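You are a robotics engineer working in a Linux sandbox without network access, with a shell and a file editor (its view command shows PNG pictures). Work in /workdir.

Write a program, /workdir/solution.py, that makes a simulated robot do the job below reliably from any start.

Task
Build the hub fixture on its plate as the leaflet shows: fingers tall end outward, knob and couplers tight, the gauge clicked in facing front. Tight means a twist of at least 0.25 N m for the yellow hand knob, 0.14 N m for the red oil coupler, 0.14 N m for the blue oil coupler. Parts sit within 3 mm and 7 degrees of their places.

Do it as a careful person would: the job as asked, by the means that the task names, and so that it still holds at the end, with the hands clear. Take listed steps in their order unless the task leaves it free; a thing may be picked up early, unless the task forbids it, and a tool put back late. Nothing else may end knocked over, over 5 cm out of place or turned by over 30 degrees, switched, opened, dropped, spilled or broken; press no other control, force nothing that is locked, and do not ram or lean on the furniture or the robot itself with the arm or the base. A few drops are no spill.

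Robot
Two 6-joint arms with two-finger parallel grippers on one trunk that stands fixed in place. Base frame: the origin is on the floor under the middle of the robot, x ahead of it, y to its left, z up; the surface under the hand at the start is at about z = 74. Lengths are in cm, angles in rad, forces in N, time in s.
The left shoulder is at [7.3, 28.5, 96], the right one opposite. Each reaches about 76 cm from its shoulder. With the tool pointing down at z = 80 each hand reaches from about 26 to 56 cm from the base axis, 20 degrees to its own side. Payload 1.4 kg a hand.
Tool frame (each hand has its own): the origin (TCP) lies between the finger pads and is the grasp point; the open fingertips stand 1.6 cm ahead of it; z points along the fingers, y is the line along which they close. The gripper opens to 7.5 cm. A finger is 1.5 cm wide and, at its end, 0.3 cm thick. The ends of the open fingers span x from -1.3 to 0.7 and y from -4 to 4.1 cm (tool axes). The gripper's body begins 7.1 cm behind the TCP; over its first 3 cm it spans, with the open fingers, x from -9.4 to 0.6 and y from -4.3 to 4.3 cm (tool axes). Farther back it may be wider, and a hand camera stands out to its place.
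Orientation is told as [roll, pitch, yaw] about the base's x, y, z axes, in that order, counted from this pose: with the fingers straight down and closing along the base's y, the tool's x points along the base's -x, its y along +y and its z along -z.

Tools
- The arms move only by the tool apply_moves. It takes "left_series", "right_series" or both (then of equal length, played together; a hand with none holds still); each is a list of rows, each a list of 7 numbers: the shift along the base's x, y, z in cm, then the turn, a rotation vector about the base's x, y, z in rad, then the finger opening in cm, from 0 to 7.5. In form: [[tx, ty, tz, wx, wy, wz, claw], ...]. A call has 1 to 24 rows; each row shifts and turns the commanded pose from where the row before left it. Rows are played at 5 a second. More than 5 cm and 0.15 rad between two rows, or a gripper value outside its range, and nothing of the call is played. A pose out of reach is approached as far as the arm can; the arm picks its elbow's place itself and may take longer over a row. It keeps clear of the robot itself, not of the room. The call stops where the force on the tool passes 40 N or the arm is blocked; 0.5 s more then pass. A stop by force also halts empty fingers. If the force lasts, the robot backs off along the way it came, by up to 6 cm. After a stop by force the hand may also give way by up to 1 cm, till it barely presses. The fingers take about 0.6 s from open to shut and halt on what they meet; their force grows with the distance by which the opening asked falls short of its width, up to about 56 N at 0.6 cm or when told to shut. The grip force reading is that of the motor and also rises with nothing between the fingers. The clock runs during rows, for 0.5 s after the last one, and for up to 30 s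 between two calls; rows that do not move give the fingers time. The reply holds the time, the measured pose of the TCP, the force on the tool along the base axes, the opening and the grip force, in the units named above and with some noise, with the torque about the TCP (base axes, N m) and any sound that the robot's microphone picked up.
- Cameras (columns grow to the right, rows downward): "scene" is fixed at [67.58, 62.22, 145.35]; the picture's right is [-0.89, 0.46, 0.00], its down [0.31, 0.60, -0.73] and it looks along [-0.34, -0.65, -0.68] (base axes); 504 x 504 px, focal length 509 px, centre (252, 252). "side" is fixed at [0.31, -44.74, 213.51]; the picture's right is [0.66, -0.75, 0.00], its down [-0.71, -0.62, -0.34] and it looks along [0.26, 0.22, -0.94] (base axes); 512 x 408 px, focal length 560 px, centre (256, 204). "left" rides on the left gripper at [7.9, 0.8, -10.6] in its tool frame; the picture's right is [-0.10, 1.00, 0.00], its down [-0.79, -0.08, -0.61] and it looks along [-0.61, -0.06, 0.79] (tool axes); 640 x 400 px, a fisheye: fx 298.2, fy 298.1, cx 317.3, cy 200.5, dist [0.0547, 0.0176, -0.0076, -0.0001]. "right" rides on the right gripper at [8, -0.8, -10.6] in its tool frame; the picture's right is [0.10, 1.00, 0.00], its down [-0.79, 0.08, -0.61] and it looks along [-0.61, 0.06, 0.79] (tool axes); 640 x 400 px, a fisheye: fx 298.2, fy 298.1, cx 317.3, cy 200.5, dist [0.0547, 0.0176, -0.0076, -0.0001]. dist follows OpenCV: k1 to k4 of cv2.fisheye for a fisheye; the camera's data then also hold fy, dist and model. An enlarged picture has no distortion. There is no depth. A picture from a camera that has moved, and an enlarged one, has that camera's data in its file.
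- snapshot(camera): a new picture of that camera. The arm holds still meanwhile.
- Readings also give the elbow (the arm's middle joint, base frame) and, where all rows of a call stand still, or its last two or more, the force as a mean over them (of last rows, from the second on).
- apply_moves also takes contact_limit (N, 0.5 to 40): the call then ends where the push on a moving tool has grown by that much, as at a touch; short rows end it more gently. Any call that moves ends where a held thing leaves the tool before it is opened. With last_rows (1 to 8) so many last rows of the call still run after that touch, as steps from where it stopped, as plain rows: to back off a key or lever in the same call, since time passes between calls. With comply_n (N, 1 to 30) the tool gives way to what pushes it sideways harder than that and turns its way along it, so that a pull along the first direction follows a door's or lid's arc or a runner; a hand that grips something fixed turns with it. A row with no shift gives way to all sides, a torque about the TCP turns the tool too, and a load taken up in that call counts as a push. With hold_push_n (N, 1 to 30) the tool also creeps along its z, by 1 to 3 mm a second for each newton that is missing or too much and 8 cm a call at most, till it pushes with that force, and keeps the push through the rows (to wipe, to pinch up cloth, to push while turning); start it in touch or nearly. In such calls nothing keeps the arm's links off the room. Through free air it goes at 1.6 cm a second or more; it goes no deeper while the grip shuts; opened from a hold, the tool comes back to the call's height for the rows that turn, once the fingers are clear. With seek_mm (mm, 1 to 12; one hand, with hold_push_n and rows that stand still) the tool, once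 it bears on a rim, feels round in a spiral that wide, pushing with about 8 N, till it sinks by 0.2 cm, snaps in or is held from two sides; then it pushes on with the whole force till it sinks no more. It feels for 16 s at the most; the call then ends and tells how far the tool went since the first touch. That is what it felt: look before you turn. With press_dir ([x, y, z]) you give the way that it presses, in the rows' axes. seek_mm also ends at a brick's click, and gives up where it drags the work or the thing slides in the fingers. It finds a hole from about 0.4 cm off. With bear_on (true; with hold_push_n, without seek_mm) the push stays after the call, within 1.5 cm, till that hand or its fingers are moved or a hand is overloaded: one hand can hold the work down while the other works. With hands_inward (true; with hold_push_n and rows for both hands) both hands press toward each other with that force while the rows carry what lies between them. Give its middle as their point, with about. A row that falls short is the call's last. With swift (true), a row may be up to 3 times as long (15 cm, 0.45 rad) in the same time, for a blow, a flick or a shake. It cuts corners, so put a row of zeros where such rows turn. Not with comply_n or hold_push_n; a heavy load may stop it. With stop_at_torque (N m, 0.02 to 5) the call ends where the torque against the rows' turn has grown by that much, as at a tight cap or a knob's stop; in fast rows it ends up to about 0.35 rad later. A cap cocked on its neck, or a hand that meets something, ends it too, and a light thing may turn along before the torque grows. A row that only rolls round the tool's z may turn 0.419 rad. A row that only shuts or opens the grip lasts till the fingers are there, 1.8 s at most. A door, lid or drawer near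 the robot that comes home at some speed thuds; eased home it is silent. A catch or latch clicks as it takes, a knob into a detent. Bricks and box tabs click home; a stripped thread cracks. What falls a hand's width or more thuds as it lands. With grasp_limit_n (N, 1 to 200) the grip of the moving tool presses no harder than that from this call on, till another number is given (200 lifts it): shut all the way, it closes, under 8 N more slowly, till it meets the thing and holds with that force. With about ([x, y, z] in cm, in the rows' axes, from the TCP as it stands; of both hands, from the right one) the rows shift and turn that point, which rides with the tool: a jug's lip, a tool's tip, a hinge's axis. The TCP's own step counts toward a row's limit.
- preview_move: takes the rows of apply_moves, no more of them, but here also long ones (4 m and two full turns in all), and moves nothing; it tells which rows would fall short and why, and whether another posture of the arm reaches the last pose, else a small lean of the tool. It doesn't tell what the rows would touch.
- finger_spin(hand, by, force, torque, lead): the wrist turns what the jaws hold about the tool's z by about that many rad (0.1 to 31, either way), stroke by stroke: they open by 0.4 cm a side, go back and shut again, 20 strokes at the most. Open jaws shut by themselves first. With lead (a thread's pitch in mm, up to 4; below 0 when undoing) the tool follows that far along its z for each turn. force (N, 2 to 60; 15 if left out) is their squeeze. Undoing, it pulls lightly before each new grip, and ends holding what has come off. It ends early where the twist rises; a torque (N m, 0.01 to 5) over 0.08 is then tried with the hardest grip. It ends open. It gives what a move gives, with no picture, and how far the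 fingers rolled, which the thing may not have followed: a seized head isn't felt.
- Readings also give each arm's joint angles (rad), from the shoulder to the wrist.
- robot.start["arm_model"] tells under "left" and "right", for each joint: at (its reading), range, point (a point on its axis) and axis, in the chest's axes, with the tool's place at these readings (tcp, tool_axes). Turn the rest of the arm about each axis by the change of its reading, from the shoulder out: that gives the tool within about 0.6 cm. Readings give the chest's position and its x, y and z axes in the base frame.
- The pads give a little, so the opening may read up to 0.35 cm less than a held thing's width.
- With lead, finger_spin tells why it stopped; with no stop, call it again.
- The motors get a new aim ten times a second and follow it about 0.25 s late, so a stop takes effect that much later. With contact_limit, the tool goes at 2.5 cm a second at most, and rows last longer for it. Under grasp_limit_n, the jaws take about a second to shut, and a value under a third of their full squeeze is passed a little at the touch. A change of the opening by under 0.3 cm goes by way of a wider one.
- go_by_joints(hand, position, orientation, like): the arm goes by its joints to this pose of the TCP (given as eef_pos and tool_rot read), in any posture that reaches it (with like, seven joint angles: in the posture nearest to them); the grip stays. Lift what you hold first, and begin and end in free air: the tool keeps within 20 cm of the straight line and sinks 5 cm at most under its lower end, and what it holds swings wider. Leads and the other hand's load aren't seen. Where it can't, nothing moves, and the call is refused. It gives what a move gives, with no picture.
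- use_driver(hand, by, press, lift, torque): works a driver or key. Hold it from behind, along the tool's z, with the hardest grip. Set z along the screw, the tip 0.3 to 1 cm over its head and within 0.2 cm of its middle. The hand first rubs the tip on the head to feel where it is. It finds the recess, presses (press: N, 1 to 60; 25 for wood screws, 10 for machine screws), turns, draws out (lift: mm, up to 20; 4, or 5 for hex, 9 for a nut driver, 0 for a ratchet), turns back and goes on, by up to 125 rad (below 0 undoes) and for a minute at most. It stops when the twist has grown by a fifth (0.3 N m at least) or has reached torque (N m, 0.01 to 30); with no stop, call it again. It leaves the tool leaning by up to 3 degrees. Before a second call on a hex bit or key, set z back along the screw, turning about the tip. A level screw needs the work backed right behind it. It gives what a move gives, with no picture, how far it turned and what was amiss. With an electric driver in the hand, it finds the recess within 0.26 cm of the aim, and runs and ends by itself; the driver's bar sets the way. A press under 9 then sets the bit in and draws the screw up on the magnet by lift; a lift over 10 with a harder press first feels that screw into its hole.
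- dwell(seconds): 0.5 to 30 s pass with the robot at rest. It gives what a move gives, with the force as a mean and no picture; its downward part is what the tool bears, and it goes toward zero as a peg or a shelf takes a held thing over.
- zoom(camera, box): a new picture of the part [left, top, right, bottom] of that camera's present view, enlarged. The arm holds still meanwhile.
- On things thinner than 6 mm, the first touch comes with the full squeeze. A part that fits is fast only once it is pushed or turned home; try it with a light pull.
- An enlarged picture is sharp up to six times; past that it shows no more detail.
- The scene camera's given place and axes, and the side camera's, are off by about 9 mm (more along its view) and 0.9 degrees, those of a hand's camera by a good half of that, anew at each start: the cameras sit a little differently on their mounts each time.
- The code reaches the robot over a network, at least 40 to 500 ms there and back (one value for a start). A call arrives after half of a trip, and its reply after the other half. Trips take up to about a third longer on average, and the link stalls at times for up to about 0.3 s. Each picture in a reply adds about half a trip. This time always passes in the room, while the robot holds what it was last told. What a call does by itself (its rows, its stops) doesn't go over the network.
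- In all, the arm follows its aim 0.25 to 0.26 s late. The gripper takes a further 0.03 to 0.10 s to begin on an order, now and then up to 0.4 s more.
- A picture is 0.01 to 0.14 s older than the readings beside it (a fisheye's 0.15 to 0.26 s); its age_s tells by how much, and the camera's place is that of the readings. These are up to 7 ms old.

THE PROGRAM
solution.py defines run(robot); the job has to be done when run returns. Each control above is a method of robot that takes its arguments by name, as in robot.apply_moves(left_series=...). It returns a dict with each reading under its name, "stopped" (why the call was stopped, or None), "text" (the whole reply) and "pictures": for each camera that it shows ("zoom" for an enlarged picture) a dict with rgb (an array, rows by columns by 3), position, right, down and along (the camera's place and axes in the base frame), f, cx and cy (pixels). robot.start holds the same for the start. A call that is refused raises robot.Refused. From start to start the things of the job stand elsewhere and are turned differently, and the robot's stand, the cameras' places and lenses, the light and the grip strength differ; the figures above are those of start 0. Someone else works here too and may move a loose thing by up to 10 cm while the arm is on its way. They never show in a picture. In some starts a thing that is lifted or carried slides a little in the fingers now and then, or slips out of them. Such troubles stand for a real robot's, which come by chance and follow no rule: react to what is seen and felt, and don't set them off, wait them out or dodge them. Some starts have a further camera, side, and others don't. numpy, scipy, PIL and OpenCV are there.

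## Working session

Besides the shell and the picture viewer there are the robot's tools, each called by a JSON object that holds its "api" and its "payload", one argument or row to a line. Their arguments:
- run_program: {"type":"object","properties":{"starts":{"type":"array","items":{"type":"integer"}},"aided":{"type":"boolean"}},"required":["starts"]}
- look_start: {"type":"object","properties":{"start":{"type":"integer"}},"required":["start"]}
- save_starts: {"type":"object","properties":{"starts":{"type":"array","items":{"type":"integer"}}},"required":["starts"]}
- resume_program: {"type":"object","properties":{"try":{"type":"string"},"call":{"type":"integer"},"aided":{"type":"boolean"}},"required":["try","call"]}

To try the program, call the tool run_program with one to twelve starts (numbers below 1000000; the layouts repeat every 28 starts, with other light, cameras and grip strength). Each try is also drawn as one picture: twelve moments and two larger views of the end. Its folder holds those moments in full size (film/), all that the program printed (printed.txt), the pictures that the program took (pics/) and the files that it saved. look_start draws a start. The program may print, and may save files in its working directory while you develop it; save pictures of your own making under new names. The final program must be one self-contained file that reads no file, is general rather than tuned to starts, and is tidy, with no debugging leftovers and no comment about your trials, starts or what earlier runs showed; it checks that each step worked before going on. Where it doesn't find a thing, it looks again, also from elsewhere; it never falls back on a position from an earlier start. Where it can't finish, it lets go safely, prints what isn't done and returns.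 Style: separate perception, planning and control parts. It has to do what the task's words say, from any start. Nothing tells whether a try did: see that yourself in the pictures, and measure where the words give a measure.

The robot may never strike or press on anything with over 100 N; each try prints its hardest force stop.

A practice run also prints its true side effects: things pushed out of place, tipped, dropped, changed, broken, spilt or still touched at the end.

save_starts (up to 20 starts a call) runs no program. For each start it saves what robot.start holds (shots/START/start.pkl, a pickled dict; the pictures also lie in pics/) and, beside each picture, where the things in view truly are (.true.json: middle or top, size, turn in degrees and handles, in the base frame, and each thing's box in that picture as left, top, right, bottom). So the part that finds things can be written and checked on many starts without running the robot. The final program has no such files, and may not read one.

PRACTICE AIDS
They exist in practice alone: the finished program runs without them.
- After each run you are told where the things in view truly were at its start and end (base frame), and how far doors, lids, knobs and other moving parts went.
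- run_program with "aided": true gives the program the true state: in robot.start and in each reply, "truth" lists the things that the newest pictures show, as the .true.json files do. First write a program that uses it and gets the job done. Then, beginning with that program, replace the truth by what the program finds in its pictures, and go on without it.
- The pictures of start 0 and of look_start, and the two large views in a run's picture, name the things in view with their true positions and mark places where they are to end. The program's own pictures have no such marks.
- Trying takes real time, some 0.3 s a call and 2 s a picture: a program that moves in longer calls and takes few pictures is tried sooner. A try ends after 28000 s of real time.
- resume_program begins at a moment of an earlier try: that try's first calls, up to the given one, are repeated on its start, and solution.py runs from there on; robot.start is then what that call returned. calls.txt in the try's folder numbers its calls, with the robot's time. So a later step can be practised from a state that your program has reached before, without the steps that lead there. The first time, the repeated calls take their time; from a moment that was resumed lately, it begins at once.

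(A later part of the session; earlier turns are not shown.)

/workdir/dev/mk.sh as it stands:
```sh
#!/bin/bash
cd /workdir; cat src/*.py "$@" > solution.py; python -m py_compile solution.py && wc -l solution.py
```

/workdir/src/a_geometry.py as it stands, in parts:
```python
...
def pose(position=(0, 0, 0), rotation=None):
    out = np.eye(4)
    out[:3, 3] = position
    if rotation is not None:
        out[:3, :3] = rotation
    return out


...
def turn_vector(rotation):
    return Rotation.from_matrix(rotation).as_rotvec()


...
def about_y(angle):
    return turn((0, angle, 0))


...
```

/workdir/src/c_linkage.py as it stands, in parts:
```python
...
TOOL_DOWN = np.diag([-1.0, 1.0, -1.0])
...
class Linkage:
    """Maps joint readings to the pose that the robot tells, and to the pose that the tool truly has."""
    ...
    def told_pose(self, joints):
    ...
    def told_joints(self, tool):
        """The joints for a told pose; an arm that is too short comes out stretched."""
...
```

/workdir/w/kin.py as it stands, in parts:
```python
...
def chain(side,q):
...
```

{"api": "run_program", "payload": {
  "starts": [0],
  "aided": true
}}

```text
start 0: the program crashed; ended at 159 s after 102 calls; force stops 0; side effects: none; picture: runs/008_start0/film.png
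truly, at the start (base frame, cm): steel dowel middle [28.8, 6.6, 75.4], turned -17.0 degrees; brass stop pin middle [45.6, -33.4, 75.8], turned -6.0 degrees; steel dowel middle [22.0, -18.0, 75.4], turned -93.0 degrees; brass stop pin middle [30.8, -23.5, 75.8], turned 180.0 degrees; grey fixture body middle [48.6, 5.1, 75.6], turned -166.0 degrees; rest finger middle [34.0, -31.8, 75.7], turned 1.0 degrees; rest finger middle [33.2, -36.9, 75.7], turned -18.0 degrees; rest finger middle [39.8, -36.3, 75.7], turned 3.0 degrees; rest finger middle [40.5, -43.6, 75.7], turned -32.0 degrees; rest finger middle [55.4, -23.9, 75.7], turned -10.0 degrees; rest finger middle [50.1, -37.9, 75.7], turned -26.0 degrees; rest finger middle [58.2, -37.8, 75.7], turned 16.0 degrees; rest finger middle [49.3, -47.5, 75.7], turned -27.0 degrees; red spring middle [33.0, 10.3, 75.1], turned 8.0 degrees; slotted collet middle [50.1, 30.3, 75.7], turned 132.0 degrees; black spreader cone middle [23.1, -9.5, 75.2], turned -97.0 degrees
truly, at the end (base frame, cm): steel dowel middle [28.8, 6.6, 75.4], turned -17.0 degrees; brass stop pin middle [45.6, -33.4, 75.8], turned -6.0 degrees; steel dowel middle [22.0, -18.0, 75.4], turned -93.0 degrees; brass stop pin middle [30.8, -23.5, 75.8], turned 180.0 degrees; grey fixture body middle [48.6, 5.1, 75.6], turned -166.0 degrees; rest finger middle [34.0, -31.8, 75.7], turned 1.0 degrees; rest finger middle [33.2, -36.9, 75.7], turned -18.0 degrees; rest finger middle [39.8, -36.3, 75.7], turned 3.0 degrees; rest finger middle [40.5, -43.6, 75.7], turned -32.0 degrees; rest finger middle [55.4, -23.9, 75.7], turned -10.0 degrees; rest finger middle [50.1, -37.9, 75.7], turned -26.0 degrees; rest finger middle [58.2, -37.8, 75.7], turned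 16.0 degrees; rest finger middle [49.3, -47.5, 75.7], turned -27.0 degrees; red spring middle [33.0, 10.3, 75.1], turned 8.0 degrees; slotted collet middle [50.1, 30.3, 75.7], turned 132.0 degrees; black spreader cone middle [23.1, -9.5, 75.2], turned -97.0 degrees
far [ 0.    0.94  0.78  1.43  1.57 -0.  ]
near [-0.03  0.06  2.05  1.04  1.57 -1.23]
tilt [-0.35  0.71  1.19  0.81  1.42 -0.02]
Traceback (most recent call last):
  File "solution.py", line 485, in run
    play([q0+band*a*(-1)**i for i,a in enumerate(np.linspace(2.2,0.8,10+6*rep))]+[q0],name+' dither')
    ~~~~^^^^^^^^^^^^^^^^^^^^^^^^^^^^^^^^^^^^^^^^^^^^^^^^^^^^^^^^^^^^^^^^^^^^^^^^^^^^^^^^^^^^^^^^^^^^^
  File "solution.py", line 469, in play
    t=time.time();r=robot.apply_moves(right_series=rows)
                    ~~~~~~~~~~~~~~~~~^^^^^^^^^^^^^^^^^^^
Refused: row 2 steps farther than a row can; nothing moved
```

```bash
cd /workdir; python - <<'E'
s=open('dev/e5.py').read()
s=s.replace("np.linspace(2.2,0.8,10+6*rep)","np.linspace(1.6,0.7,10+6*rep)").replace("robot.apply_moves(right_series=rows)","robot.apply_moves(right_series=rows,swift='dither' in tag)")
open('dev/e5.py','w').write(s)
E
dev/mk.sh dev/e5.py
```

```text
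487 solution.py
```

{"api": "run_program", "payload": {
  "starts": [0]
}}

```text
start 0: the program ran to its end; ended at 178 s after 108 calls; force stops 0; side effects: none; picture: runs/009_start0/film.png
truly, at the start (base frame, cm): steel dowel middle [28.8, 6.6, 75.4], turned -17.0 degrees; brass stop pin middle [45.6, -33.4, 75.8], turned -6.0 degrees; steel dowel middle [22.0, -18.0, 75.4], turned -93.0 degrees; brass stop pin middle [30.8, -23.5, 75.8], turned 180.0 degrees; grey fixture body middle [48.6, 5.1, 75.6], turned -166.0 degrees; rest finger middle [34.0, -31.8, 75.7], turned 1.0 degrees; rest finger middle [33.2, -36.9, 75.7], turned -18.0 degrees; rest finger middle [39.8, -36.3, 75.7], turned 3.0 degrees; rest finger middle [40.5, -43.6, 75.7], turned -32.0 degrees; rest finger middle [55.4, -23.9, 75.7], turned -10.0 degrees; rest finger middle [50.1, -37.9, 75.7], turned -26.0 degrees; rest finger middle [58.2, -37.8, 75.7], turned 16.0 degrees; rest finger middle [49.3, -47.5, 75.7], turned -27.0 degrees; red spring middle [33.0, 10.3, 75.1], turned 8.0 degrees; slotted collet middle [50.1, 30.3, 75.7], turned 132.0 degrees; black spreader cone middle [23.1, -9.5, 75.2], turned -97.0 degrees
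truly, at the end (base frame, cm): steel dowel middle [28.8, 6.6, 75.4], turned -17.0 degrees; brass stop pin middle [45.6, -33.4, 75.8], turned -6.0 degrees; steel dowel middle [22.0, -18.0, 75.4], turned -93.0 degrees; brass stop pin middle [30.8, -23.5, 75.8], turned 180.0 degrees; grey fixture body middle [48.6, 5.1, 75.6], turned -166.0 degrees; rest finger middle [34.0, -31.8, 75.7], turned 1.0 degrees; rest finger middle [33.2, -36.9, 75.7], turned -18.0 degrees; rest finger middle [39.8, -36.3, 75.7], turned 3.0 degrees; rest finger middle [40.5, -43.6, 75.7], turned -32.0 degrees; rest finger middle [55.4, -23.9, 75.7], turned -10.0 degrees; rest finger middle [50.1, -37.9, 75.7], turned -26.0 degrees; rest finger middle [58.2, -37.8, 75.7], turned 16.0 degrees; rest finger middle [49.3, -47.5, 75.7], turned -27.0 degrees; red spring middle [33.0, 10.3, 75.1], turned 8.0 degrees; slotted collet middle [50.1, 30.3, 75.7], turned 132.0 degrees; black spreader cone middle [23.1, -9.5, 75.2], turned -97.0 degrees
far [ 0.    0.94  0.78  1.43  1.57 -0.  ]
near [-0.03  0.06  2.05  1.04  1.57 -1.23]
tilt [-0.35  0.71  1.19  0.81  1.42 -0.02]
```

```bash
cd /workdir; python - <<'E'
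import pickle,numpy as np,glob
np.set_printoptions(precision=1,suppress=True,linewidth=200,floatmode='fixed')
log=pickle.load(open(sorted(glob.glob('runs/*/log.pkl'))[-1],'rb'))
t0=0
for tag,qs,q,t,rt,F,M,st in log:
    if 'go' in tag: q0=qs[-1]
    if not tag.startswith('tilt') or 'step' in tag or 'go' in tag: print(f'{tag:18s}',' '.join(f'{x:5.1f}' for x in (q-q0)*1e3),'| lag',' '.join(f'{x:5.1f}' for x in (qs[-1]-q)*1e3),f'{t-t0:.1f} {rt:.1f}',st or '')
    t0=t
E
```

```text
far go               4.0 -19.0  15.0 -13.0  -3.8  11.0 | lag  -4.0  19.0 -15.0  13.0   3.8 -11.0 4.8 1.7 
far step 1 0 1       9.8   5.3  19.4   3.4   6.6  12.8 | lag   2.2  19.7  -1.4   8.6   5.4   2.2 0.8 0.4 
far step 1 0 -1     -3.0  -7.2   2.2 -16.0  -3.1  -7.0 | lag  -9.0 -17.8 -20.2   4.0  -8.9  -8.0 0.9 0.6 
far step 1 2 1       7.6   4.9  29.5  -3.3   6.8   7.6 | lag   4.4  20.1 -11.5  15.3   5.2   7.4 1.2 0.5 
far step 1 2 -1     -8.6  -7.2 -15.1  -8.5  -9.4 -11.6 | lag  -3.4 -17.8  -2.9  -3.5  -2.6  -3.4 1.1 0.6 
far step 4 0 1       7.8   1.9  23.9  -2.7   6.8   7.8 | lag   4.2  23.1  -5.9  14.7   5.2   7.2 1.5 0.6 
far step 4 0 -1     -6.5  -6.9  -7.0 -12.0  -5.2  -8.5 | lag  -5.5 -18.1 -11.0   0.0  -6.8  -6.5 1.4 0.6 
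far step 4 2 1       6.9  11.1  15.7  10.3   4.7   6.9 | lag   5.1  13.9   2.3   1.7   7.3   8.1 1.8 0.9 
far step 4 2 -1     -6.7 -15.1  -7.4 -16.5  -3.4 -10.7 | lag  -5.3  -9.9 -10.6   4.5  -8.6  -4.3 1.8 0.8 
far step 10 2 1      6.9   9.5  26.7   8.9   4.5  10.9 | lag   5.1  15.5  -8.7   3.1   7.5   4.1 2.9 1.1 
far step 10 2 -1    -5.9 -10.3  -5.0 -14.7  -5.3 -10.9 | lag  -6.1 -14.7 -13.0   2.7  -6.7  -4.1 3.0 1.2 
far wait            -6.1 -10.2  -5.6 -14.2  -5.3 -11.1 | lag  -5.9 -14.8 -12.4   2.2  -6.7  -3.9 1.2 0.5 
far wait            -6.3  -9.3  -7.5 -13.1  -5.3 -11.3 | lag  -5.7 -15.7 -10.5   1.1  -6.7  -3.7 1.2 0.5 
far wait            -6.5  -9.2  -8.1 -12.6  -5.3 -11.5 | lag  -5.5 -15.8  -9.9   0.6  -6.7  -3.5 1.2 0.6 
far centre          -1.2  -6.7   4.8  -3.0  -3.0  -1.2 | lag   1.2   6.7  -4.8   3.0   3.0   1.2 1.0 0.4 
far wait            -1.0  -7.5   6.7  -4.1  -3.0  -1.0 | lag   1.0   7.5  -6.7   4.1   3.0   1.0 1.1 0.5 
far wait            -1.0  -7.5   6.7  -4.1  -3.0  -1.0 | lag   1.0   7.5  -6.7   4.1   3.0   1.0 1.2 0.5 
far up 0.6          -0.2  -3.5   1.3   2.2  -1.0  -2.2 | lag   2.6  13.7   4.7   0.2   3.4   6.4 1.0 0.4 
far up 0.8          -0.1  -2.9  32.0  -8.1  -2.0  -2.1 | lag   3.3  16.5 -24.0  11.3   5.2   7.7 1.1 0.6 
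far up 1.0           1.7   3.0  15.9  -1.9  -0.0   1.7 | lag   2.3  14.0  -5.9   5.9   4.0   5.3 1.2 0.6 
far up 1.1           1.0   3.6  24.8  -4.4  -2.0   1.0 | lag   3.4  15.1 -13.8   8.8   6.4   6.7 0.9 0.4 
far up 1.2           0.7   6.0  22.1  -0.0  -1.0   0.7 | lag   4.1  14.4 -10.1   4.8   5.8   7.7 1.0 0.4 
far up 1.3           1.3   5.3  28.8  -6.2  -1.0   1.3 | lag   3.9  16.8 -15.8  11.4   6.2   7.8 1.0 0.5 
far up 1.4           1.2   6.0  41.6  -9.6  -2.0   1.2 | lag   4.4  17.8 -27.6  15.2   7.6   8.6 1.0 0.5 
far up 1.6           1.9  14.0  23.6   0.4  -0.1   1.9 | lag   4.5  13.2  -7.6   6.0   6.5   9.3 0.9 0.4 
far up 1.8           2.6  16.3  26.3  -1.6   1.6   9.6 | lag   4.6  14.3  -8.3   8.8   5.6   3.0 1.0 0.4 
far up 2.0           3.5  23.3  21.7   9.0   3.5   8.5 | lag   4.5  10.7  -1.7  -1.0   4.5   5.5 1.0 0.4 
far up 2.2           3.8  28.8  21.0   9.3   2.5   8.8 | lag   5.0   8.6   1.0  -0.5   6.3   6.6 1.0 0.4 
far step 1           7.2  27.4  24.4   7.3   6.4  10.2 | lag   4.8  -2.4  -6.4   4.7   5.6   4.8 1.5 0.7 
far dither           4.4   3.2   9.8  -5.9   3.0  -0.6 | lag  -4.4  -3.2  -9.8   5.9  -3.0   0.6 2.9 1.2 
far step -1         -5.6  -5.2 -20.3  -4.4  -5.2  -5.6 | lag  -6.4 -19.8   2.3  -7.6  -6.8  -9.4 1.6 0.6 
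far dither           0.3   4.8  15.2  -8.0   2.0  -1.7 | lag  -0.3  -4.8 -15.2   8.0  -2.0   1.7 2.8 1.0 
far step 1           6.7  12.7  17.1   7.2   3.9   2.7 | lag   5.3  12.3   0.9   4.8   8.1  12.3 1.6 0.7 
far dither           1.5   3.6  -2.4  -1.3   2.0  -2.5 | lag  -1.5  -3.6   2.4   1.3  -2.0   2.5 4.3 1.6 
far step -1         -4.8  -0.5 -20.8  -4.6  -5.1  -4.8 | lag  -7.2 -24.5   2.8  -7.4  -6.9 -10.2 1.6 0.7 
far dither          -0.3  -0.3   1.2  -3.9   0.0   2.7 | lag   0.3   0.3  -1.2   3.9  -0.0  -2.7 4.0 1.5 
near go              5.9   7.4  -0.9   3.3   0.7   4.9 | lag  -5.9  -7.4   0.9  -3.3  -0.7  -4.9 4.8 1.8 
near step 1 0 1     10.9  14.4  15.9   7.3   6.4  16.3 | lag   1.1  10.6   2.1   4.7   5.6  -1.3 0.8 0.4 
near step 1 0 -1    -8.0 -14.3  -4.4  -6.3  -8.4 -11.7 | lag  -4.0 -10.7 -13.6  -5.7  -3.6  -3.3 0.7 0.5 
near step 1 2 1     10.4  12.7  17.2   4.1   5.7  11.7 | lag   1.6  12.3   0.8   7.9   6.3   3.3 1.3 0.6 
near step 1 2 -1    -5.4  -9.2  -6.5 -11.3  -7.8 -11.2 | lag  -6.6 -15.8 -11.5  -0.7  -4.2  -3.8 1.2 0.6 
near step 4 0 1      5.7  17.1  13.8   5.9   4.9   4.0 | lag   6.3   7.9   4.2   6.1   7.1  11.0 1.4 0.7 
near step 4 0 -1    -8.0 -14.3 -10.7  -9.1  -7.5 -13.6 | lag  -4.0 -10.7  -7.3  -2.9  -4.5  -1.4 1.4 0.7 
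near step 4 2 1     12.6  14.2  13.2   2.5   6.2   8.9 | lag  -0.6  10.8   4.8   9.5   5.8   6.1 1.8 0.9 
near step 4 2 -1    -8.9  -9.5 -10.2  -8.1  -7.5 -12.6 | lag  -3.1 -15.5  -7.8  -3.9  -4.5  -2.4 1.8 0.7 
near step 10 2 1     9.2  18.9  15.0   5.1   5.0  10.6 | lag   2.8   6.1   3.0   6.9   7.0   4.4 3.0 1.2 
near step 10 2 -1   -4.9 -13.0 -11.4  -5.3  -6.7  -8.6 | lag  -7.1 -12.0  -6.6  -6.7  -5.3  -6.4 3.0 1.2 
near wait           -4.5 -14.3 -10.0  -7.3  -6.1  -8.2 | lag  -7.5 -10.7  -8.0  -4.7  -5.9  -6.8 1.2 0.6 
near wait           -4.9 -14.4 -10.3  -6.9  -6.1  -8.5 | lag  -7.1 -10.6  -7.7  -5.1  -5.9  -6.5 1.2 0.5 
near wait           -4.9 -14.1 -11.0  -6.5  -6.1  -8.5 | lag  -7.1 -10.9  -7.0  -5.5  -5.9  -6.5 1.2 0.6 
near centre          1.5  -7.5  -2.3  -1.0  -0.5  -2.4 | lag  -1.5   7.5   2.3   1.0   0.5   2.4 1.0 0.5 
near wait            1.0  -7.4  -2.4  -0.0  -0.8  -3.0 | lag  -1.0   7.4   2.4   0.0   0.8   3.0 1.2 0.5 
near wait            1.0  -7.2  -2.1  -0.4  -0.8  -3.0 | lag  -1.0   7.2   2.1   0.4   0.8   3.0 1.2 0.5 
near up 0.6          3.2   6.8   0.2   2.8   0.7   4.2 | lag  -0.8   3.4   5.8  -0.4   1.7   0.0 1.0 0.6 
near up 0.8          3.2   6.3   0.3   3.2   0.7   4.2 | lag   0.0   7.3   7.7  -0.0   2.5   1.4 1.0 0.6 
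near up 1.0          2.3   9.3   2.3   3.3   0.0   3.3 | lag   1.7   7.7   7.7   0.7   4.0   3.7 1.0 0.6 
near up 1.1          3.0  13.4   4.2   5.2   1.4   4.1 | lag   1.4   5.3   6.8  -0.8   3.0   3.6 0.9 0.5 
near up 1.2          2.9  12.5   6.0   4.3   1.4   4.1 | lag   1.9   7.9   6.0   0.5   3.4   4.3 1.0 0.5 
near up 1.3          3.4  13.1   9.9   4.9   0.7   4.6 | lag   1.8   9.0   3.1   0.3   4.5   4.5 1.0 0.5 
near up 1.4          3.1  13.3  10.4   4.1   0.7   4.2 | lag   2.5  10.5   3.6   1.5   4.9   5.6 1.0 0.5 
near up 1.6          3.7  16.3  12.7   3.2   1.2   4.9 | lag   2.7  10.9   3.3   3.2   5.2   6.3 1.0 0.5 
near up 1.8          5.6  25.8  13.4   4.2   2.6   5.0 | lag   1.6   4.8   4.6   3.0   4.6   7.6 1.1 0.5 
near up 2.0          5.4  23.9  17.7   3.7   1.8   5.8 | lag   2.6  10.1   2.3   4.3   6.2   8.2 1.0 0.6 
near up 2.2          7.7  31.5  18.4   6.5   2.7  14.3 | lag   1.1   5.9   3.6   2.3   6.1   1.1 1.0 0.5 
near step 1         12.3  32.6  16.9   9.3   6.1  14.2 | lag  -0.3  -7.6   1.1   2.7   5.9   0.8 1.5 0.6 
near dither          5.5   3.7   1.6  -2.4   2.2   1.5 | lag  -5.5  -3.7  -1.6   2.4  -2.2  -1.5 2.8 1.6 
near step -1        -3.8 -10.7  -7.0  -8.6  -5.7  -4.6 | lag  -8.2 -14.3 -11.0  -3.4  -6.3 -10.4 1.6 0.7 
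near dither         -0.1   3.2   2.6  -2.6  -0.1   0.9 | lag   0.1  -3.2  -2.6   2.6   0.1  -0.9 2.8 1.2 
near step 1          8.2  16.7  16.8   5.2   4.2   5.6 | lag   3.8   8.3   1.2   6.8   7.8   9.4 1.6 0.8 
near dither          4.4   1.2   4.5  -2.9  -1.0  -1.6 | lag  -4.4  -1.2  -4.5   2.9   1.0   1.6 4.1 1.6 
near step -1        -3.1 -15.8  -7.6 -10.2  -5.3  -3.8 | lag  -8.9  -9.2 -10.4  -1.8  -6.7 -11.2 1.6 0.7 
near dither         -0.0   2.3   0.0  -2.3   0.0   1.0 | lag   0.0  -2.3  -0.0   2.3   0.0  -1.0 4.0 1.7 
tilt go              6.8  -9.6   1.3  13.7   8.6  -7.5 | lag  -6.8   9.6  -1.3 -13.7  -8.6   7.5 4.8 1.7 
tilt step 1 0 1     12.4   9.3   4.8  14.9  10.8  10.5 | lag  -0.4  15.7  13.2  -2.9   1.2   4.5 0.7 0.5 
tilt step 1 0 -1    -3.1   2.6  -4.9  -0.9  -7.1  -8.3 | lag  -8.9 -27.6 -13.1 -11.1  -4.9  -6.7 0.8 0.4 
tilt step 1 2 1      6.2   3.4  17.9  -1.6   8.2   4.7 | lag   5.8  21.6   0.1  13.6   3.8  10.3 1.2 0.5 
tilt step 1 2 -1    -1.8   0.3  -3.2  -8.5  -4.7  -7.0 | lag -10.2 -25.3 -14.8  -3.5  -7.3  -8.0 1.2 0.5 
tilt step 4 0 1      7.0   8.2  20.3  -1.0   2.5   7.3 | lag   5.0  16.8  -2.3  13.0   9.5   7.7 1.4 0.6 
tilt step 4 0 -1    -2.9 -11.0  -2.4 -14.1  -2.7  -6.0 | lag  -9.1 -14.0 -15.6   2.1  -9.3  -9.0 1.4 0.6 
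tilt step 4 2 1      7.8   8.5  19.4  -0.8   4.5   9.9 | lag   4.2  16.5  -1.4  12.8   7.5   5.1 1.8 0.8 
tilt step 4 2 -1    -4.3  -2.5  -4.5  -9.9  -3.8 -11.0 | lag  -7.7 -22.5 -13.5  -2.1  -8.2  -4.0 1.8 0.7 
tilt step 10 2 1     7.2   8.3  14.0   7.0   4.9   8.4 | lag   4.8  16.7   4.0   5.0   7.1   6.6 3.0 1.0 
tilt step 10 2 -1   -4.2  -4.2 -14.5  -4.8  -2.7  -6.2 | lag  -7.8 -20.8  -3.5  -7.2  -9.3  -8.8 3.0 1.1 
tilt step 1          7.9  26.6  21.3   9.8   5.4   6.1 | lag   4.1  -1.6  -3.3   2.2   6.6   8.9 1.7 0.7 
tilt step -1        -3.7  -9.7 -11.5  -9.1  -3.6  -7.6 | lag  -8.3 -15.3  -6.5  -2.9  -8.4  -7.4 1.5 0.6 
tilt step 1          7.9  12.2  15.0   8.9   6.3   9.1 | lag   4.1  12.8   3.0   3.1   5.7   5.9 1.6 0.8 
tilt step -1        -5.3  -5.6  -2.4  -7.0  -4.3 -10.1 | lag  -6.7 -19.4 -15.6  -5.0  -7.7  -4.9 1.6 0.6 
```

```bash
cd /workdir; cat > w/t.py <<'E'
exec(open('dev/multi.py').read())
exec(open('w/kin.py').read().split('def run')[0].split("cal=pickle")[1].split('\n',1)[1]);sys.path.insert(0,'dev');import base as B
log=pickle.load(open('runs/009_start0/log.pkl','rb'))
D={}
for tag,qs,q,t,rt,F,M,st in log:
    P,Ax,T=chain('right',q);tau=np.array([(np.cross(T[:3,3]-P[j],F)/100+M)@Ax[j] for j in range(6)])
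    D.setdefault(tag.split()[0],[]).append(np.r_[(qs[-1]-q)*1e3,tau])
    if tag.startswith('far'): print(f'{tag:18s}',' '.join(f'{x:5.1f}' for x in (qs[-1]-q)*1e3),'| tau',' '.join(f'{x:5.2f}' for x in tau))
for k,d in D.items():
    d=np.array(d)
    for j in range(6):
        a=np.polyfit(d[:,j],d[:,6+j],1);print(k,j+1,'kp %.1f'%(-a[0]*1e3),'zero at %.1f'%(-a[1]/a[0]),'res mrad %.1f'%(np.std(np.polyval(a,d[:,j])-d[:,6+j])/abs(a[0])),'tau range %.2f %.2f'%(d[:,6+j].min(),d[:,6+j].max()))
E
python w/t.py
```

```text
far go              -4.0  19.0 -15.0  13.0   3.8 -11.0 | tau -0.03  0.72  1.30  1.16 -0.02  0.04
far step 1 0 1       2.2  19.7  -1.4   8.6   5.4   2.2 | tau -0.30  0.30  0.93  0.98  0.05 -0.02
far step 1 0 -1     -9.0 -17.8 -20.2   4.0  -8.9  -8.0 | tau  0.13  0.32 -0.46 -0.83 -0.01  0.07
far step 1 2 1       4.4  20.1 -11.5  15.3   5.2   7.4 | tau -0.28  0.35  0.73  0.68  0.14 -0.05
far step 1 2 -1     -3.4 -17.8  -2.9  -3.5  -2.6  -3.4 | tau -0.38  0.07 -0.45 -0.65  0.15 -0.01
far step 4 0 1       4.2  23.1  -5.9  14.7   5.2   7.2 | tau -0.12 -0.36 -0.66 -0.58  0.02 -0.03
far step 4 0 -1     -5.5 -18.1 -11.0   0.0  -6.8  -6.5 | tau -0.08  0.01 -0.79 -1.04  0.03  0.04
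far step 4 2 1       5.1  13.9   2.3   1.7   7.3   8.1 | tau -0.11 -0.20  0.25  0.48  0.02 -0.03
far step 4 2 -1     -5.3  -9.9 -10.6   4.5  -8.6  -4.3 | tau  0.40 -0.14 -0.36 -0.38 -0.13  0.09
far step 10 2 1      5.1  15.5  -8.7   3.1   7.5   4.1 | tau -0.24  0.92  1.45  1.18  0.06 -0.03
far step 10 2 -1    -6.1 -14.7 -13.0   2.7  -6.7  -4.1 | tau  0.38  0.02 -0.39 -0.53 -0.12  0.07
far wait            -5.9 -14.8 -12.4   2.2  -6.7  -3.9 | tau  0.06 -0.01 -0.45 -0.57 -0.02  0.04
far wait            -5.7 -15.7 -10.5   1.1  -6.7  -3.7 | tau  0.43  0.11 -0.42 -0.65 -0.13  0.06
far wait            -5.5 -15.8  -9.9   0.6  -6.7  -3.5 | tau  0.21 -0.25 -0.64 -0.66 -0.08  0.09
far centre           1.2   6.7  -4.8   3.0   3.0   1.2 | tau -0.09 -0.48 -0.52 -0.33  0.06 -0.05
far wait             1.0   7.5  -6.7   4.1   3.0   1.0 | tau -0.27 -0.59 -0.77 -0.58  0.10 -0.02
far wait             1.0   7.5  -6.7   4.1   3.0   1.0 | tau -0.31 -0.54 -0.61 -0.40  0.10 -0.03
far up 0.6           2.6  13.7   4.7   0.2   3.4   6.4 | tau  0.05 -0.19 -0.14 -0.04 -0.04 -0.01
far up 0.8           3.3  16.5 -24.0  11.3   5.2   7.7 | tau -0.09 -0.49 -0.54 -0.32  0.01 -0.05
far up 1.0           2.3  14.0  -5.9   5.9   4.0   5.3 | tau -0.18 -0.07 -0.49 -0.57  0.04 -0.02
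far up 1.1           3.4  15.1 -13.8   8.8   6.4   6.7 | tau  0.26 -0.42 -0.46 -0.29 -0.08 -0.02
far up 1.2           4.1  14.4 -10.1   4.8   5.8   7.7 | tau -0.45  0.47  0.82  0.72  0.15 -0.02
far up 1.3           3.9  16.8 -15.8  11.4   6.2   7.8 | tau -0.22 -0.32 -0.21 -0.01  0.07 -0.02
far up 1.4           4.4  17.8 -27.6  15.2   7.6   8.6 | tau  0.08  0.83  1.47  1.26 -0.02  0.02
far up 1.6           4.5  13.2  -7.6   6.0   6.5   9.3 | tau  0.08  0.09  0.16  0.12 -0.04  0.02
far up 1.8           4.6  14.3  -8.3   8.8   5.6   3.0 | tau -0.43  0.12  0.06 -0.02  0.15 -0.04
far up 2.0           4.5  10.7  -1.7  -1.0   4.5   5.5 | tau -0.54  0.85  1.39  1.18  0.15 -0.03
far up 2.2           5.0   8.6   1.0  -0.5   6.3   6.6 | tau -0.50 -0.49 -0.52 -0.31  0.20 -0.07
far step 1           4.8  -2.4  -6.4   4.7   5.6   4.8 | tau -0.34 -0.70 -0.90 -0.63  0.14 -0.05
far dither          -4.4  -3.2  -9.8   5.9  -3.0   0.6 | tau  0.34  0.88  1.33  1.08 -0.15  0.10
far step -1         -6.4 -19.8   2.3  -7.6  -6.8  -9.4 | tau -0.05 -0.07 -0.19 -0.19  0.02  0.05
far dither          -0.3  -4.8 -15.2   8.0  -2.0   1.7 | tau -0.19  1.27  1.61  1.14  0.03 -0.05
far step 1           5.3  12.3   0.9   4.8   8.1  12.3 | tau -0.43 -0.24 -0.05  0.11  0.16 -0.04
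far dither          -1.5  -3.6   2.4   1.3  -2.0   2.5 | tau  0.09 -0.58 -0.98 -0.84 -0.05  0.05
far step -1         -7.2 -24.5   2.8  -7.4  -6.9 -10.2 | tau  0.32  0.60  0.30 -0.05 -0.13  0.07
far dither           0.3   0.3  -1.2   3.9  -0.0  -2.7 | tau  0.13 -0.67 -1.03 -0.85 -0.06  0.07
far 1 kp 38.2 zero at -1.7 res mrad 5.4 tau range -0.54 0.43
far 2 kp 0.6 zero at 55.9 res mrad 857.1 tau range -0.70 1.27
far 3 kp 21.7 zero at -8.1 res mrad 35.4 tau range -1.03 1.61
far 4 kp -43.6 zero at 5.3 res mrad 15.1 tau range -1.04 1.26
far 5 kp -9.6 zero at -1.0 res mrad 8.2 tau range -0.15 0.20
far 6 kp 5.6 zero at 2.5 res mrad 6.3 tau range -0.07 0.10
near 1 kp 26.0 zero at -1.7 res mrad 7.6 tau range -0.44 0.57
near 2 kp 8.7 zero at -2.1 res mrad 18.3 tau range -0.36 0.33
near 3 kp -1.8 zero at 48.3 res mrad 185.4 tau range -0.86 0.64
near 4 kp -28.2 zero at 2.8 res mrad 7.6 tau range -0.73 0.31
near 5 kp -16.5 zero at 0.6 res mrad 6.9 tau range -0.29 0.35
near 6 kp 1.5 zero at -3.2 res mrad 27.2 tau range -0.10 0.08
tilt 1 kp 25.8 zero at -1.1 res mrad 9.6 tau range -0.47 0.63
tilt 2 kp 19.5 zero at 4.4 res mrad 22.1 tau range -1.05 1.18
tilt 3 kp 10.5 zero at 4.1 res mrad 62.6 tau range -1.22 1.39
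tilt 4 kp 0.7 zero at 56.4 res mrad 656.9 tau range -0.97 1.11
tilt 5 kp -5.1 zero at -2.0 res mrad 15.3 tau range -0.19 0.17
tilt 6 kp 3.6 zero at 0.9 res mrad 8.5 tau range -0.07 0.07
```

```bash
cd /workdir; cat > dev/e5.py <<'E'
def read_tool(l,k): return pose(l[k+'_eef_pos'],Rotation.from_euler('xyz',l[k+'_tool_rot']).as_matrix()@TOOL_DOWN)
def run(robot):
    import pickle,time
    rng=np.random.default_rng(1);k='right';L=Linkage(k,pose());log=[]
    st=dict(cmd=L.told_joints(read_tool(robot.start,k)));st['q']=st['cmd'].copy()
    def play(qs,tag):
        rows=[];T=L.told_pose(st['cmd'])
        for q in qs:
            U=L.told_pose(q);rows.append([*map(float,np.r_[U[:3,3]-T[:3,3],turn_vector(U[:3,:3]@T[:3,:3].T)]),7.5]);T=U
        t=time.time();r=robot.apply_moves(right_series=rows,swift='dither' in tag)
        st['cmd']=np.array(qs[-1]);st['q']=L.told_joints(read_tool(r,k));log.append((tag,np.array(qs),st['q'],r))
    def ramp(q,n,rest=0): return [st['cmd']+(q-st['cmd'])*(i+1)/n for i in range(n)]+[q]*rest
    for name,T in (('far',pose((50,-30,90),about_y(0.0)@TOOL_DOWN)),('mid',pose((45,-30,88),TOOL_DOWN))):
        q0=L.told_joints(T);play(ramp(q0,20,1),name+' go')
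        for j in (2,1,3):
            q=q0.copy();q[j]-=0.03;play(ramp(q,3,1),name+' back')
            for i in range(14): q[j]+=0.004;play([q.copy()],f'{name} j{j+1}')
    pickle.dump(log,open('log.pkl','wb'))
E
dev/mk.sh dev/e5.py
```

```text
477 solution.py
```

{"api": "run_program", "payload": {
  "starts": [0],
  "aided": true
}}

```text
start 0: the program ran to its end; ended at 85 s after 92 calls; force stops 0; side effects: none; picture: runs/010_start0/film.png
truly, at the start (base frame, cm): steel dowel middle [28.8, 6.6, 75.4], turned -17.0 degrees; brass stop pin middle [45.6, -33.4, 75.8], turned -6.0 degrees; steel dowel middle [22.0, -18.0, 75.4], turned -93.0 degrees; brass stop pin middle [30.8, -23.5, 75.8], turned 180.0 degrees; grey fixture body middle [48.6, 5.1, 75.6], turned -166.0 degrees; rest finger middle [34.0, -31.8, 75.7], turned 1.0 degrees; rest finger middle [33.2, -36.9, 75.7], turned -18.0 degrees; rest finger middle [39.8, -36.3, 75.7], turned 3.0 degrees; rest finger middle [40.5, -43.6, 75.7], turned -32.0 degrees; rest finger middle [55.4, -23.9, 75.7], turned -10.0 degrees; rest finger middle [50.1, -37.9, 75.7], turned -26.0 degrees; rest finger middle [58.2, -37.8, 75.7], turned 16.0 degrees; rest finger middle [49.3, -47.5, 75.7], turned -27.0 degrees; red spring middle [33.0, 10.3, 75.1], turned 8.0 degrees; slotted collet middle [50.1, 30.3, 75.7], turned 132.0 degrees; black spreader cone middle [23.1, -9.5, 75.2], turned -97.0 degrees
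truly, at the end (base frame, cm): steel dowel middle [28.8, 6.6, 75.4], turned -17.0 degrees; brass stop pin middle [45.6, -33.4, 75.8], turned -6.0 degrees; steel dowel middle [22.0, -18.0, 75.4], turned -93.0 degrees; brass stop pin middle [30.8, -23.5, 75.8], turned 180.0 degrees; grey fixture body middle [48.6, 5.1, 75.6], turned -166.0 degrees; rest finger middle [34.0, -31.8, 75.7], turned 1.0 degrees; rest finger middle [33.2, -36.9, 75.7], turned -18.0 degrees; rest finger middle [39.8, -36.3, 75.7], turned 3.0 degrees; rest finger middle [40.5, -43.6, 75.7], turned -32.0 degrees; rest finger middle [55.4, -23.9, 75.7], turned -10.0 degrees; rest finger middle [50.1, -37.9, 75.7], turned -26.0 degrees; rest finger middle [58.2, -37.8, 75.7], turned 16.0 degrees; rest finger middle [49.3, -47.5, 75.7], turned -27.0 degrees; red spring middle [33.0, 10.3, 75.1], turned 8.0 degrees; slotted collet middle [50.1, 30.3, 75.7], turned 132.0 degrees; black spreader cone middle [23.1, -9.5, 75.2], turned -97.0 degrees
```

```bash
cd /workdir; python - <<'E'
import pickle,numpy as np,glob
log=pickle.load(open(sorted(glob.glob('runs/*/log.pkl'))[-1],'rb'))
f=lambda v:' '.join(f'{x:5.1f}' for x in v)
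for tag,qs,q,r in log:
    if 'go' in tag: q0=qs[-1]
    raw=np.delete(r['right_joint angles'],2)
    print(f'{tag:9s} cmd',f((qs[-1]-q0)[1:4]*1e3),'| ik',f((q-q0)[1:4]*1e3),'| raw',f((raw-q0)[1:4]*1e3),r['right_ft_force'])
print(r['text'])
E
```

```text
far go    cmd   0.0   0.0   0.0 | ik -19.0  15.0 -13.0 | raw -18.3  12.5 -11.8 [-5.1, 0.0, -1.1]
far back  cmd   0.0 -30.0   0.0 | ik  -5.0 -24.9  -7.1 | raw  -3.3 -29.5  -4.8 [1.3, -0.3, 0.6]
far j3    cmd   0.0 -26.0   0.0 | ik  -3.7 -30.8   3.5 | raw  -3.3 -32.5   4.2 [-0.1, -0.2, -0.6]
far j3    cmd   0.0 -22.0   0.0 | ik   1.5 -30.2   2.7 | raw   0.7 -29.5   2.2 [1.5, -0.8, -0.1]
far j3    cmd   0.0 -18.0   0.0 | ik  -0.2 -10.1  -1.8 | raw   0.7 -12.5   1.2 [-3.8, 0.4, -1.5]
far j3    cmd   0.0 -14.0   0.0 | ik  -0.1  -5.3  -5.6 | raw   2.7  -8.5  -2.8 [6.9, 0.1, 0.8]
far j3    cmd   0.0 -10.0   0.0 | ik   3.4   0.6  -6.0 | raw   2.7   0.5  -5.8 [3.7, -0.3, -0.1]
far j3    cmd   0.0  -6.0   0.0 | ik   3.8   0.5  -4.3 | raw   2.7   1.5  -5.8 [1.9, 0.1, -0.1]
far j3    cmd   0.0  -2.0   0.0 | ik   0.8  10.1  -3.9 | raw   2.7   7.5  -0.8 [-2.0, 0.8, -1.1]
far j3    cmd   0.0   2.0   0.0 | ik   5.3   4.9  -1.3 | raw   3.7   7.5  -2.8 [-1.1, 0.3, -0.8]
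far j3    cmd   0.0   6.0   0.0 | ik   3.8  16.6  -4.4 | raw   3.7  17.5  -4.8 [-2.9, -0.4, -0.8]
far j3    cmd   0.0  10.0   0.0 | ik   7.2  12.4  -3.6 | raw   3.7  17.5  -5.8 [1.3, 0.4, -0.3]
far j3    cmd   0.0  14.0   0.0 | ik   7.0  13.6   0.4 | raw   3.7  19.5  -2.8 [-1.0, 0.4, -0.6]
far j3    cmd   0.0  18.0   0.0 | ik   4.9  28.0  -6.9 | raw   3.7  28.5  -7.8 [4.0, -0.5, 1.3]
far j3    cmd   0.0  22.0   0.0 | ik   4.5  31.1  -7.6 | raw   5.7  29.5  -5.8 [4.9, 0.8, 0.5]
far j3    cmd   0.0  26.0   0.0 | ik   5.5  39.7  -7.2 | raw   5.7  38.5  -5.8 [4.0, 0.4, 0.3]
far back  cmd -30.0   0.0   0.0 | ik -12.9  10.6   0.2 | raw -11.3   8.5   1.2 [0.8, 0.8, 0.7]
far j2    cmd -26.0   0.0   0.0 | ik -17.3  13.0  -6.6 | raw -15.3   8.5  -4.8 [4.6, 0.7, 1.0]
far j2    cmd -22.0   0.0   0.0 | ik -19.0  24.3 -12.3 | raw -20.3  24.5 -12.8 [4.7, 0.3, 1.3]
far j2    cmd -18.0   0.0   0.0 | ik -23.5   4.4   1.1 | raw -22.3   1.5   2.2 [-4.6, 0.7, -1.0]
far j2    cmd -14.0   0.0   0.0 | ik -20.9  -0.2   2.0 | raw -20.3   0.5   2.2 [0.9, 0.5, 0.0]
far j2    cmd -10.0   0.0   0.0 | ik -19.1  13.4  -3.3 | raw -20.3  14.5  -4.8 [-7.0, 0.6, -1.0]
far j2    cmd  -6.0   0.0   0.0 | ik -20.0  24.5 -15.6 | raw -18.3  21.5 -12.8 [1.3, -0.7, 0.1]
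far j2    cmd  -2.0   0.0   0.0 | ik -15.5  10.2  -3.8 | raw -15.3  10.5  -4.8 [2.6, 0.2, -0.1]
far j2    cmd   2.0   0.0   0.0 | ik -15.9  14.2  -9.4 | raw -13.3  10.5  -5.8 [-3.8, -0.2, -1.0]
far j2    cmd   6.0   0.0   0.0 | ik -14.5  12.1  -8.6 | raw -13.3  10.5  -7.8 [0.7, 0.2, 0.7]
far j2    cmd  10.0   0.0   0.0 | ik  -4.7   6.4  -1.7 | raw  -4.3   5.5  -0.8 [-4.1, -0.2, -0.6]
far j2    cmd  14.0   0.0   0.0 | ik  -1.4  13.8  -3.4 | raw  -3.3  15.5  -4.8 [-8.9, 0.4, -0.3]
far j2    cmd  18.0   0.0   0.0 | ik   1.2  10.5  -2.7 | raw   0.7  12.5  -4.8 [-5.2, 0.2, -1.6]
far j2    cmd  22.0   0.0   0.0 | ik   3.0  14.8  -8.8 | raw   2.7  15.5  -9.8 [1.5, 0.5, 0.5]
far j2    cmd  26.0   0.0   0.0 | ik  10.3  11.1  -2.4 | raw  12.7   7.5   1.2 [-4.9, 0.5, -0.8]
far back  cmd   0.0   0.0 -30.0 | ik  11.2   1.1 -24.3 | raw  12.7   0.5 -23.8 [0.7, 0.2, -0.4]
far j4    cmd   0.0   0.0 -26.0 | ik  14.0   0.6 -24.6 | raw  12.7   3.5 -26.8 [4.6, 0.1, 0.5]
far j4    cmd   0.0   0.0 -22.0 | ik   3.8  17.0 -24.8 | raw   5.7  14.5 -23.8 [-6.9, -0.1, -2.2]
far j4    cmd   0.0   0.0 -18.0 | ik   4.2  -0.6 -19.7 | raw   5.7  -1.5 -18.8 [1.6, 1.2, -0.5]
far j4    cmd   0.0   0.0 -14.0 | ik   4.8  13.2 -22.0 | raw   5.7   8.5 -18.8 [4.6, 0.8, 0.7]
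far j4    cmd   0.0   0.0 -10.0 | ik   4.9   9.2 -12.1 | raw   5.7   8.5 -11.8 [-1.6, -0.7, -0.2]
far j4    cmd   0.0   0.0  -6.0 | ik   9.1   5.4  -3.5 | raw   5.7  12.5  -7.8 [-4.9, -1.0, -1.4]
far j4    cmd   0.0   0.0  -2.0 | ik   5.3  10.5  -8.8 | raw   5.7   8.5  -7.8 [4.6, -0.6, 1.2]
far j4    cmd   0.0   0.0   2.0 | ik   4.2  11.5  -5.8 | raw   3.7  10.5  -4.8 [4.9, -0.5, 0.1]
far j4    cmd   0.0   0.0   6.0 | ik   4.2  12.1  -3.3 | raw   3.7  10.5  -4.8 [5.2, 0.4, -0.2]
far j4    cmd   0.0   0.0  10.0 | ik   5.8  12.6   4.6 | raw   5.7  14.5   4.2 [-5.8, 0.7, -1.3]
far j4    cmd   0.0   0.0  14.0 | ik   8.3   6.0   8.7 | raw   5.7  10.5   6.2 [5.3, -1.0, 1.6]
far j4    cmd   0.0   0.0  18.0 | ik   7.4  12.6   9.9 | raw   5.7  15.5   8.2 [-1.4, 0.7, -0.3]
far j4    cmd   0.0   0.0  22.0 | ik   3.1  22.8   5.1 | raw   5.7  19.5   8.2 [-0.1, -0.4, -0.6]
far j4    cmd   0.0   0.0  26.0 | ik   3.6  21.8  12.6 | raw   3.7  19.5  13.2 [-2.9, 0.9, -1.6]
mid go    cmd   0.0   0.0   0.0 | ik  22.8 -15.8  16.0 | raw  22.8 -16.7  17.2 [3.5, 0.4, 0.2]
mid back  cmd   0.0 -30.0   0.0 | ik  14.8 -22.5   1.8 | raw  15.8 -21.7   1.2 [1.8, -0.1, -1.1]
mid j3    cmd   0.0 -26.0   0.0 | ik  14.6 -22.3   0.8 | raw  13.8 -21.7   1.2 [2.3, 0.2, -1.1]
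mid j3    cmd   0.0 -22.0   0.0 | ik  12.1 -17.8  -3.3 | raw  11.8 -18.7  -2.8 [4.3, 0.4, 0.0]
mid j3    cmd   0.0 -18.0   0.0 | ik  13.5 -19.0   5.5 | raw  11.8 -18.7   4.2 [1.6, -0.5, -0.3]
mid j3    cmd   0.0 -14.0   0.0 | ik  12.3 -14.5   0.2 | raw  11.8 -14.7   1.2 [3.7, 0.8, 0.4]
mid j3    cmd   0.0 -10.0   0.0 | ik  13.2 -15.2   4.1 | raw  13.8 -14.7   3.2 [2.4, 0.2, -0.1]
mid j3    cmd   0.0  -6.0   0.0 | ik  12.2 -13.0   3.8 | raw  13.8 -12.7   4.2 [1.5, 0.4, -1.2]
mid j3    cmd   0.0  -2.0   0.0 | ik  13.1 -13.4   5.3 | raw  13.8 -12.7   4.2 [1.5, -0.2, 0.5]
mid j3    cmd   0.0   2.0   0.0 | ik  14.2  -4.3   6.1 | raw  13.8  -0.7   4.2 [0.4, -0.7, 0.0]
mid j3    cmd   0.0   6.0   0.0 | ik  12.9  -2.1   5.2 | raw  11.8  -0.7   4.2 [1.3, 0.3, -0.6]
mid j3    cmd   0.0  10.0   0.0 | ik  13.2   6.0   5.8 | raw  13.8   6.3   6.2 [-1.9, 0.2, -0.9]
mid j3    cmd   0.0  14.0   0.0 | ik  11.5  10.6   3.0 | raw  11.8   9.3   3.2 [3.4, 0.0, -0.5]
mid j3    cmd   0.0  18.0   0.0 | ik   8.8  21.5   0.7 | raw   9.8  20.3   3.2 [1.4, -0.1, -1.4]
mid j3    cmd   0.0  22.0   0.0 | ik  11.4  19.7   1.9 | raw   9.8  20.3   3.2 [2.3, -0.5, -0.1]
mid j3    cmd   0.0  26.0   0.0 | ik   9.1  24.8   1.1 | raw   9.8  23.3   3.2 [5.9, -0.5, -0.1]
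mid back  cmd -30.0   0.0   0.0 | ik -10.8   7.9   2.9 | raw  -9.2   6.3   3.2 [-1.2, 0.3, -1.5]
mid j2    cmd -26.0   0.0   0.0 | ik -10.3   5.7   1.6 | raw  -9.2   4.3   3.2 [1.5, 0.1, -0.6]
mid j2    cmd -22.0   0.0   0.0 | ik  -9.0   3.9   2.0 | raw  -9.2   4.3   1.2 [2.0, 0.5, 0.7]
mid j2    cmd -18.0   0.0   0.0 | ik  -8.1   3.9   7.2 | raw  -9.2   4.3   6.2 [-3.8, 0.1, -0.7]
mid j2    cmd -14.0   0.0   0.0 | ik  -7.7   2.9   2.9 | raw  -9.2   4.3   1.2 [-0.4, 0.4, 0.6]
mid j2    cmd -10.0   0.0   0.0 | ik  -8.8   4.1  -0.3 | raw  -9.2   6.3  -0.8 [3.1, -0.4, -0.2]
mid j2    cmd  -6.0   0.0   0.0 | ik  -9.1   6.8   0.3 | raw  -9.2   6.3   1.2 [-2.2, 0.5, 0.4]
mid j2    cmd  -2.0   0.0   0.0 | ik  -8.4   5.9  -0.4 | raw  -9.2   6.3  -0.8 [0.7, 0.0, 0.1]
mid j2    cmd   2.0   0.0   0.0 | ik  -5.6  -0.3   5.9 | raw  -5.2  -0.7   6.2 [2.3, 0.1, -0.4]
mid j2    cmd   6.0   0.0   0.0 | ik  -4.1  -1.3   5.3 | raw  -4.2  -0.7   4.2 [0.2, -0.2, 1.1]
mid j2    cmd  10.0   0.0   0.0 | ik  -4.6   0.3   5.4 | raw  -4.2  -0.7   4.2 [-0.7, -0.1, 1.0]
mid j2    cmd  14.0   0.0   0.0 | ik  -4.5   2.9   2.6 | raw  -2.2   0.3   4.2 [-5.1, -0.1, 1.6]
mid j2    cmd  18.0   0.0   0.0 | ik  -0.4   2.7   0.6 | raw   1.8   0.3   3.2 [0.3, 0.7, 0.4]
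mid j2    cmd  22.0   0.0   0.0 | ik   8.5   1.7   3.8 | raw   8.8   0.3   4.2 [-2.3, -0.3, -0.9]
mid j2    cmd  26.0   0.0   0.0 | ik   8.1   2.3   1.5 | raw   8.8   0.3   3.2 [-0.7, 0.1, 0.9]
mid back  cmd   0.0   0.0 -30.0 | ik   9.7  -1.7 -15.0 | raw   8.8   0.3 -16.8 [-0.9, 0.1, -1.0]
mid j4    cmd   0.0   0.0 -26.0 | ik   7.0   1.3 -19.3 | raw   8.8  -0.7 -17.8 [0.9, -0.1, -0.8]
mid j4    cmd   0.0   0.0 -22.0 | ik   7.9   0.2 -17.1 | raw   8.8  -0.7 -16.8 [0.4, 0.0, -0.2]
mid j4    cmd   0.0   0.0 -18.0 | ik   6.9   0.7 -18.6 | raw   6.8  -0.7 -17.8 [3.7, 0.9, -0.3]
mid j4    cmd   0.0   0.0 -14.0 | ik   9.2  -0.9 -13.3 | raw   8.8   0.3 -14.8 [0.2, 0.5, -0.3]
mid j4    cmd   0.0   0.0 -10.0 | ik   8.2  -0.0 -13.2 | raw   8.8   0.3 -12.8 [0.8, -0.1, 0.4]
mid j4    cmd   0.0   0.0  -6.0 | ik   7.4   1.1 -10.4 | raw   8.8  -0.7  -9.8 [0.5, 0.1, 0.5]
mid j4    cmd   0.0   0.0  -2.0 | ik   7.1   0.6  -7.7 | raw   8.8  -0.7  -7.8 [0.8, 0.0, 0.0]
mid j4    cmd   0.0   0.0   2.0 | ik   7.9  -1.1  -6.8 | raw   6.8  -0.7  -7.8 [2.5, 0.1, 0.1]
mid j4    cmd   0.0   0.0   6.0 | ik   6.7   1.7   8.6 | raw   8.8   0.3  10.2 [-0.9, -0.3, -1.2]
mid j4    cmd   0.0   0.0  10.0 | ik   5.3   3.1   6.5 | raw   6.8   0.3   8.2 [1.0, 0.0, 0.8]
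mid j4    cmd   0.0   0.0  14.0 | ik   8.3  -0.6  13.3 | raw   8.8  -0.7  13.2 [0.4, -0.4, 0.5]
mid j4    cmd   0.0   0.0  18.0 | ik   8.5  -1.8  14.3 | raw   6.8   0.3  13.2 [3.2, -0.3, -0.1]
mid j4    cmd   0.0   0.0  22.0 | ik   8.2  -0.4  15.3 | raw   6.8   0.3  15.2 [1.4, 0.4, -1.5]
mid j4    cmd   0.0   0.0  26.0 | ik   7.5   3.0  31.5 | raw   6.8   4.3  31.2 [-1.9, 0.2, -0.9]
t: 85.1
left_eef_pos: [27.4, 1.36, 100.82]
left_tool_rot: [-0.007, -0.014, -0.005]
left_ft_force: [-0.2, 0.3, 0.1]
left_wrist_torque: [0.03, 0.02, 0.01]
left_finger_gap: 7.51
left_finger_force: 0.0
left_joint angles: [0.841, 0.452, 0.0, 1.154, 1.522, 1.576, 0.834]
left_elbow: [15.01, 19.86, 119.87]
right_eef_pos: [44.1, -29.93, 87.82]
right_tool_rot: [0.002, 0.042, 0.0]
right_ft_force: [-1.9, 0.2, -0.9]
right_wrist_torque: [-0.01, -0.04, 0.0]
right_finger_gap: 7.53
right_finger_force: 0.0
right_joint angles: [0.002, 0.686, 0.0, 1.316, 1.182, 1.569, 0.002]
right_elbow: [24.79, -30.2, 116.32]
right joints allow a turn about the tool's z of: [2.094, -2.094]
chest position: [0.01, -0.0, 96.0]
chest axes: [[1.0, 0.0, 0.0], [0.0, 1.0, 0.0], [0.0, 0.0, 1.0]]
```

```bash
cd /workdir; cat > dev/e5.py <<'E'
def read_tool(l,k): return pose(l[k+'_eef_pos'],Rotation.from_euler('xyz',l[k+'_tool_rot']).as_matrix()@TOOL_DOWN)
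def run(robot):
    k='right';L=Linkage(k,pose())
    T=read_tool(robot.start,k);d=(np.array([50.3,-30,90])-T[:3,3])/10
    robot.apply_moves(right_series=[[*map(float,d),0,0,0,7.5]]*10+[[0]*6+[7.5]]*2)
    def series(tag,rows,n):
        out=[]
        for i in range(n):
            r=robot.apply_moves(right_series=[list(x)+[7.5] for x in rows(i)]);out.append(np.delete(r['right_joint angles'],2)[1:4]*1e3)
        out=np.array(out);print(tag)
        for j in range(3): print('   ',' '.join('%4d'%x for x in out[:,j]-out[0,j]))
    series('zero',lambda i:[[0]*6],8)
    series('tiny',lambda i:[[0,1e-4,0,0,0,0]],12)
    series('y +-.01',lambda i:[[0,0.01*(-1)**i,0,0,0,0]],12)
    series('y .1',lambda i:[[0,0.1,0,0,0,0]],12)
    series('z -.1',lambda i:[[0,0,-0.1,0,0,0]],16)
    series('z -.173',lambda i:[[0,0,-0.173,0,0,0]],16)
    series('z +.2 in 4',lambda i:[[0,0,0.05,0,0,0]]*4,16)
    series('x -.024',lambda i:[[-0.024,0,0,0,0,0]],16)
    series('pitch .001',lambda i:[[0,0,0,0,0.001,0]],16)
    series('pitch -.004',lambda i:[[0,0,0,0,-0.004,0]],16)
E
dev/mk.sh dev/e5.py
```

```text
480 solution.py
```

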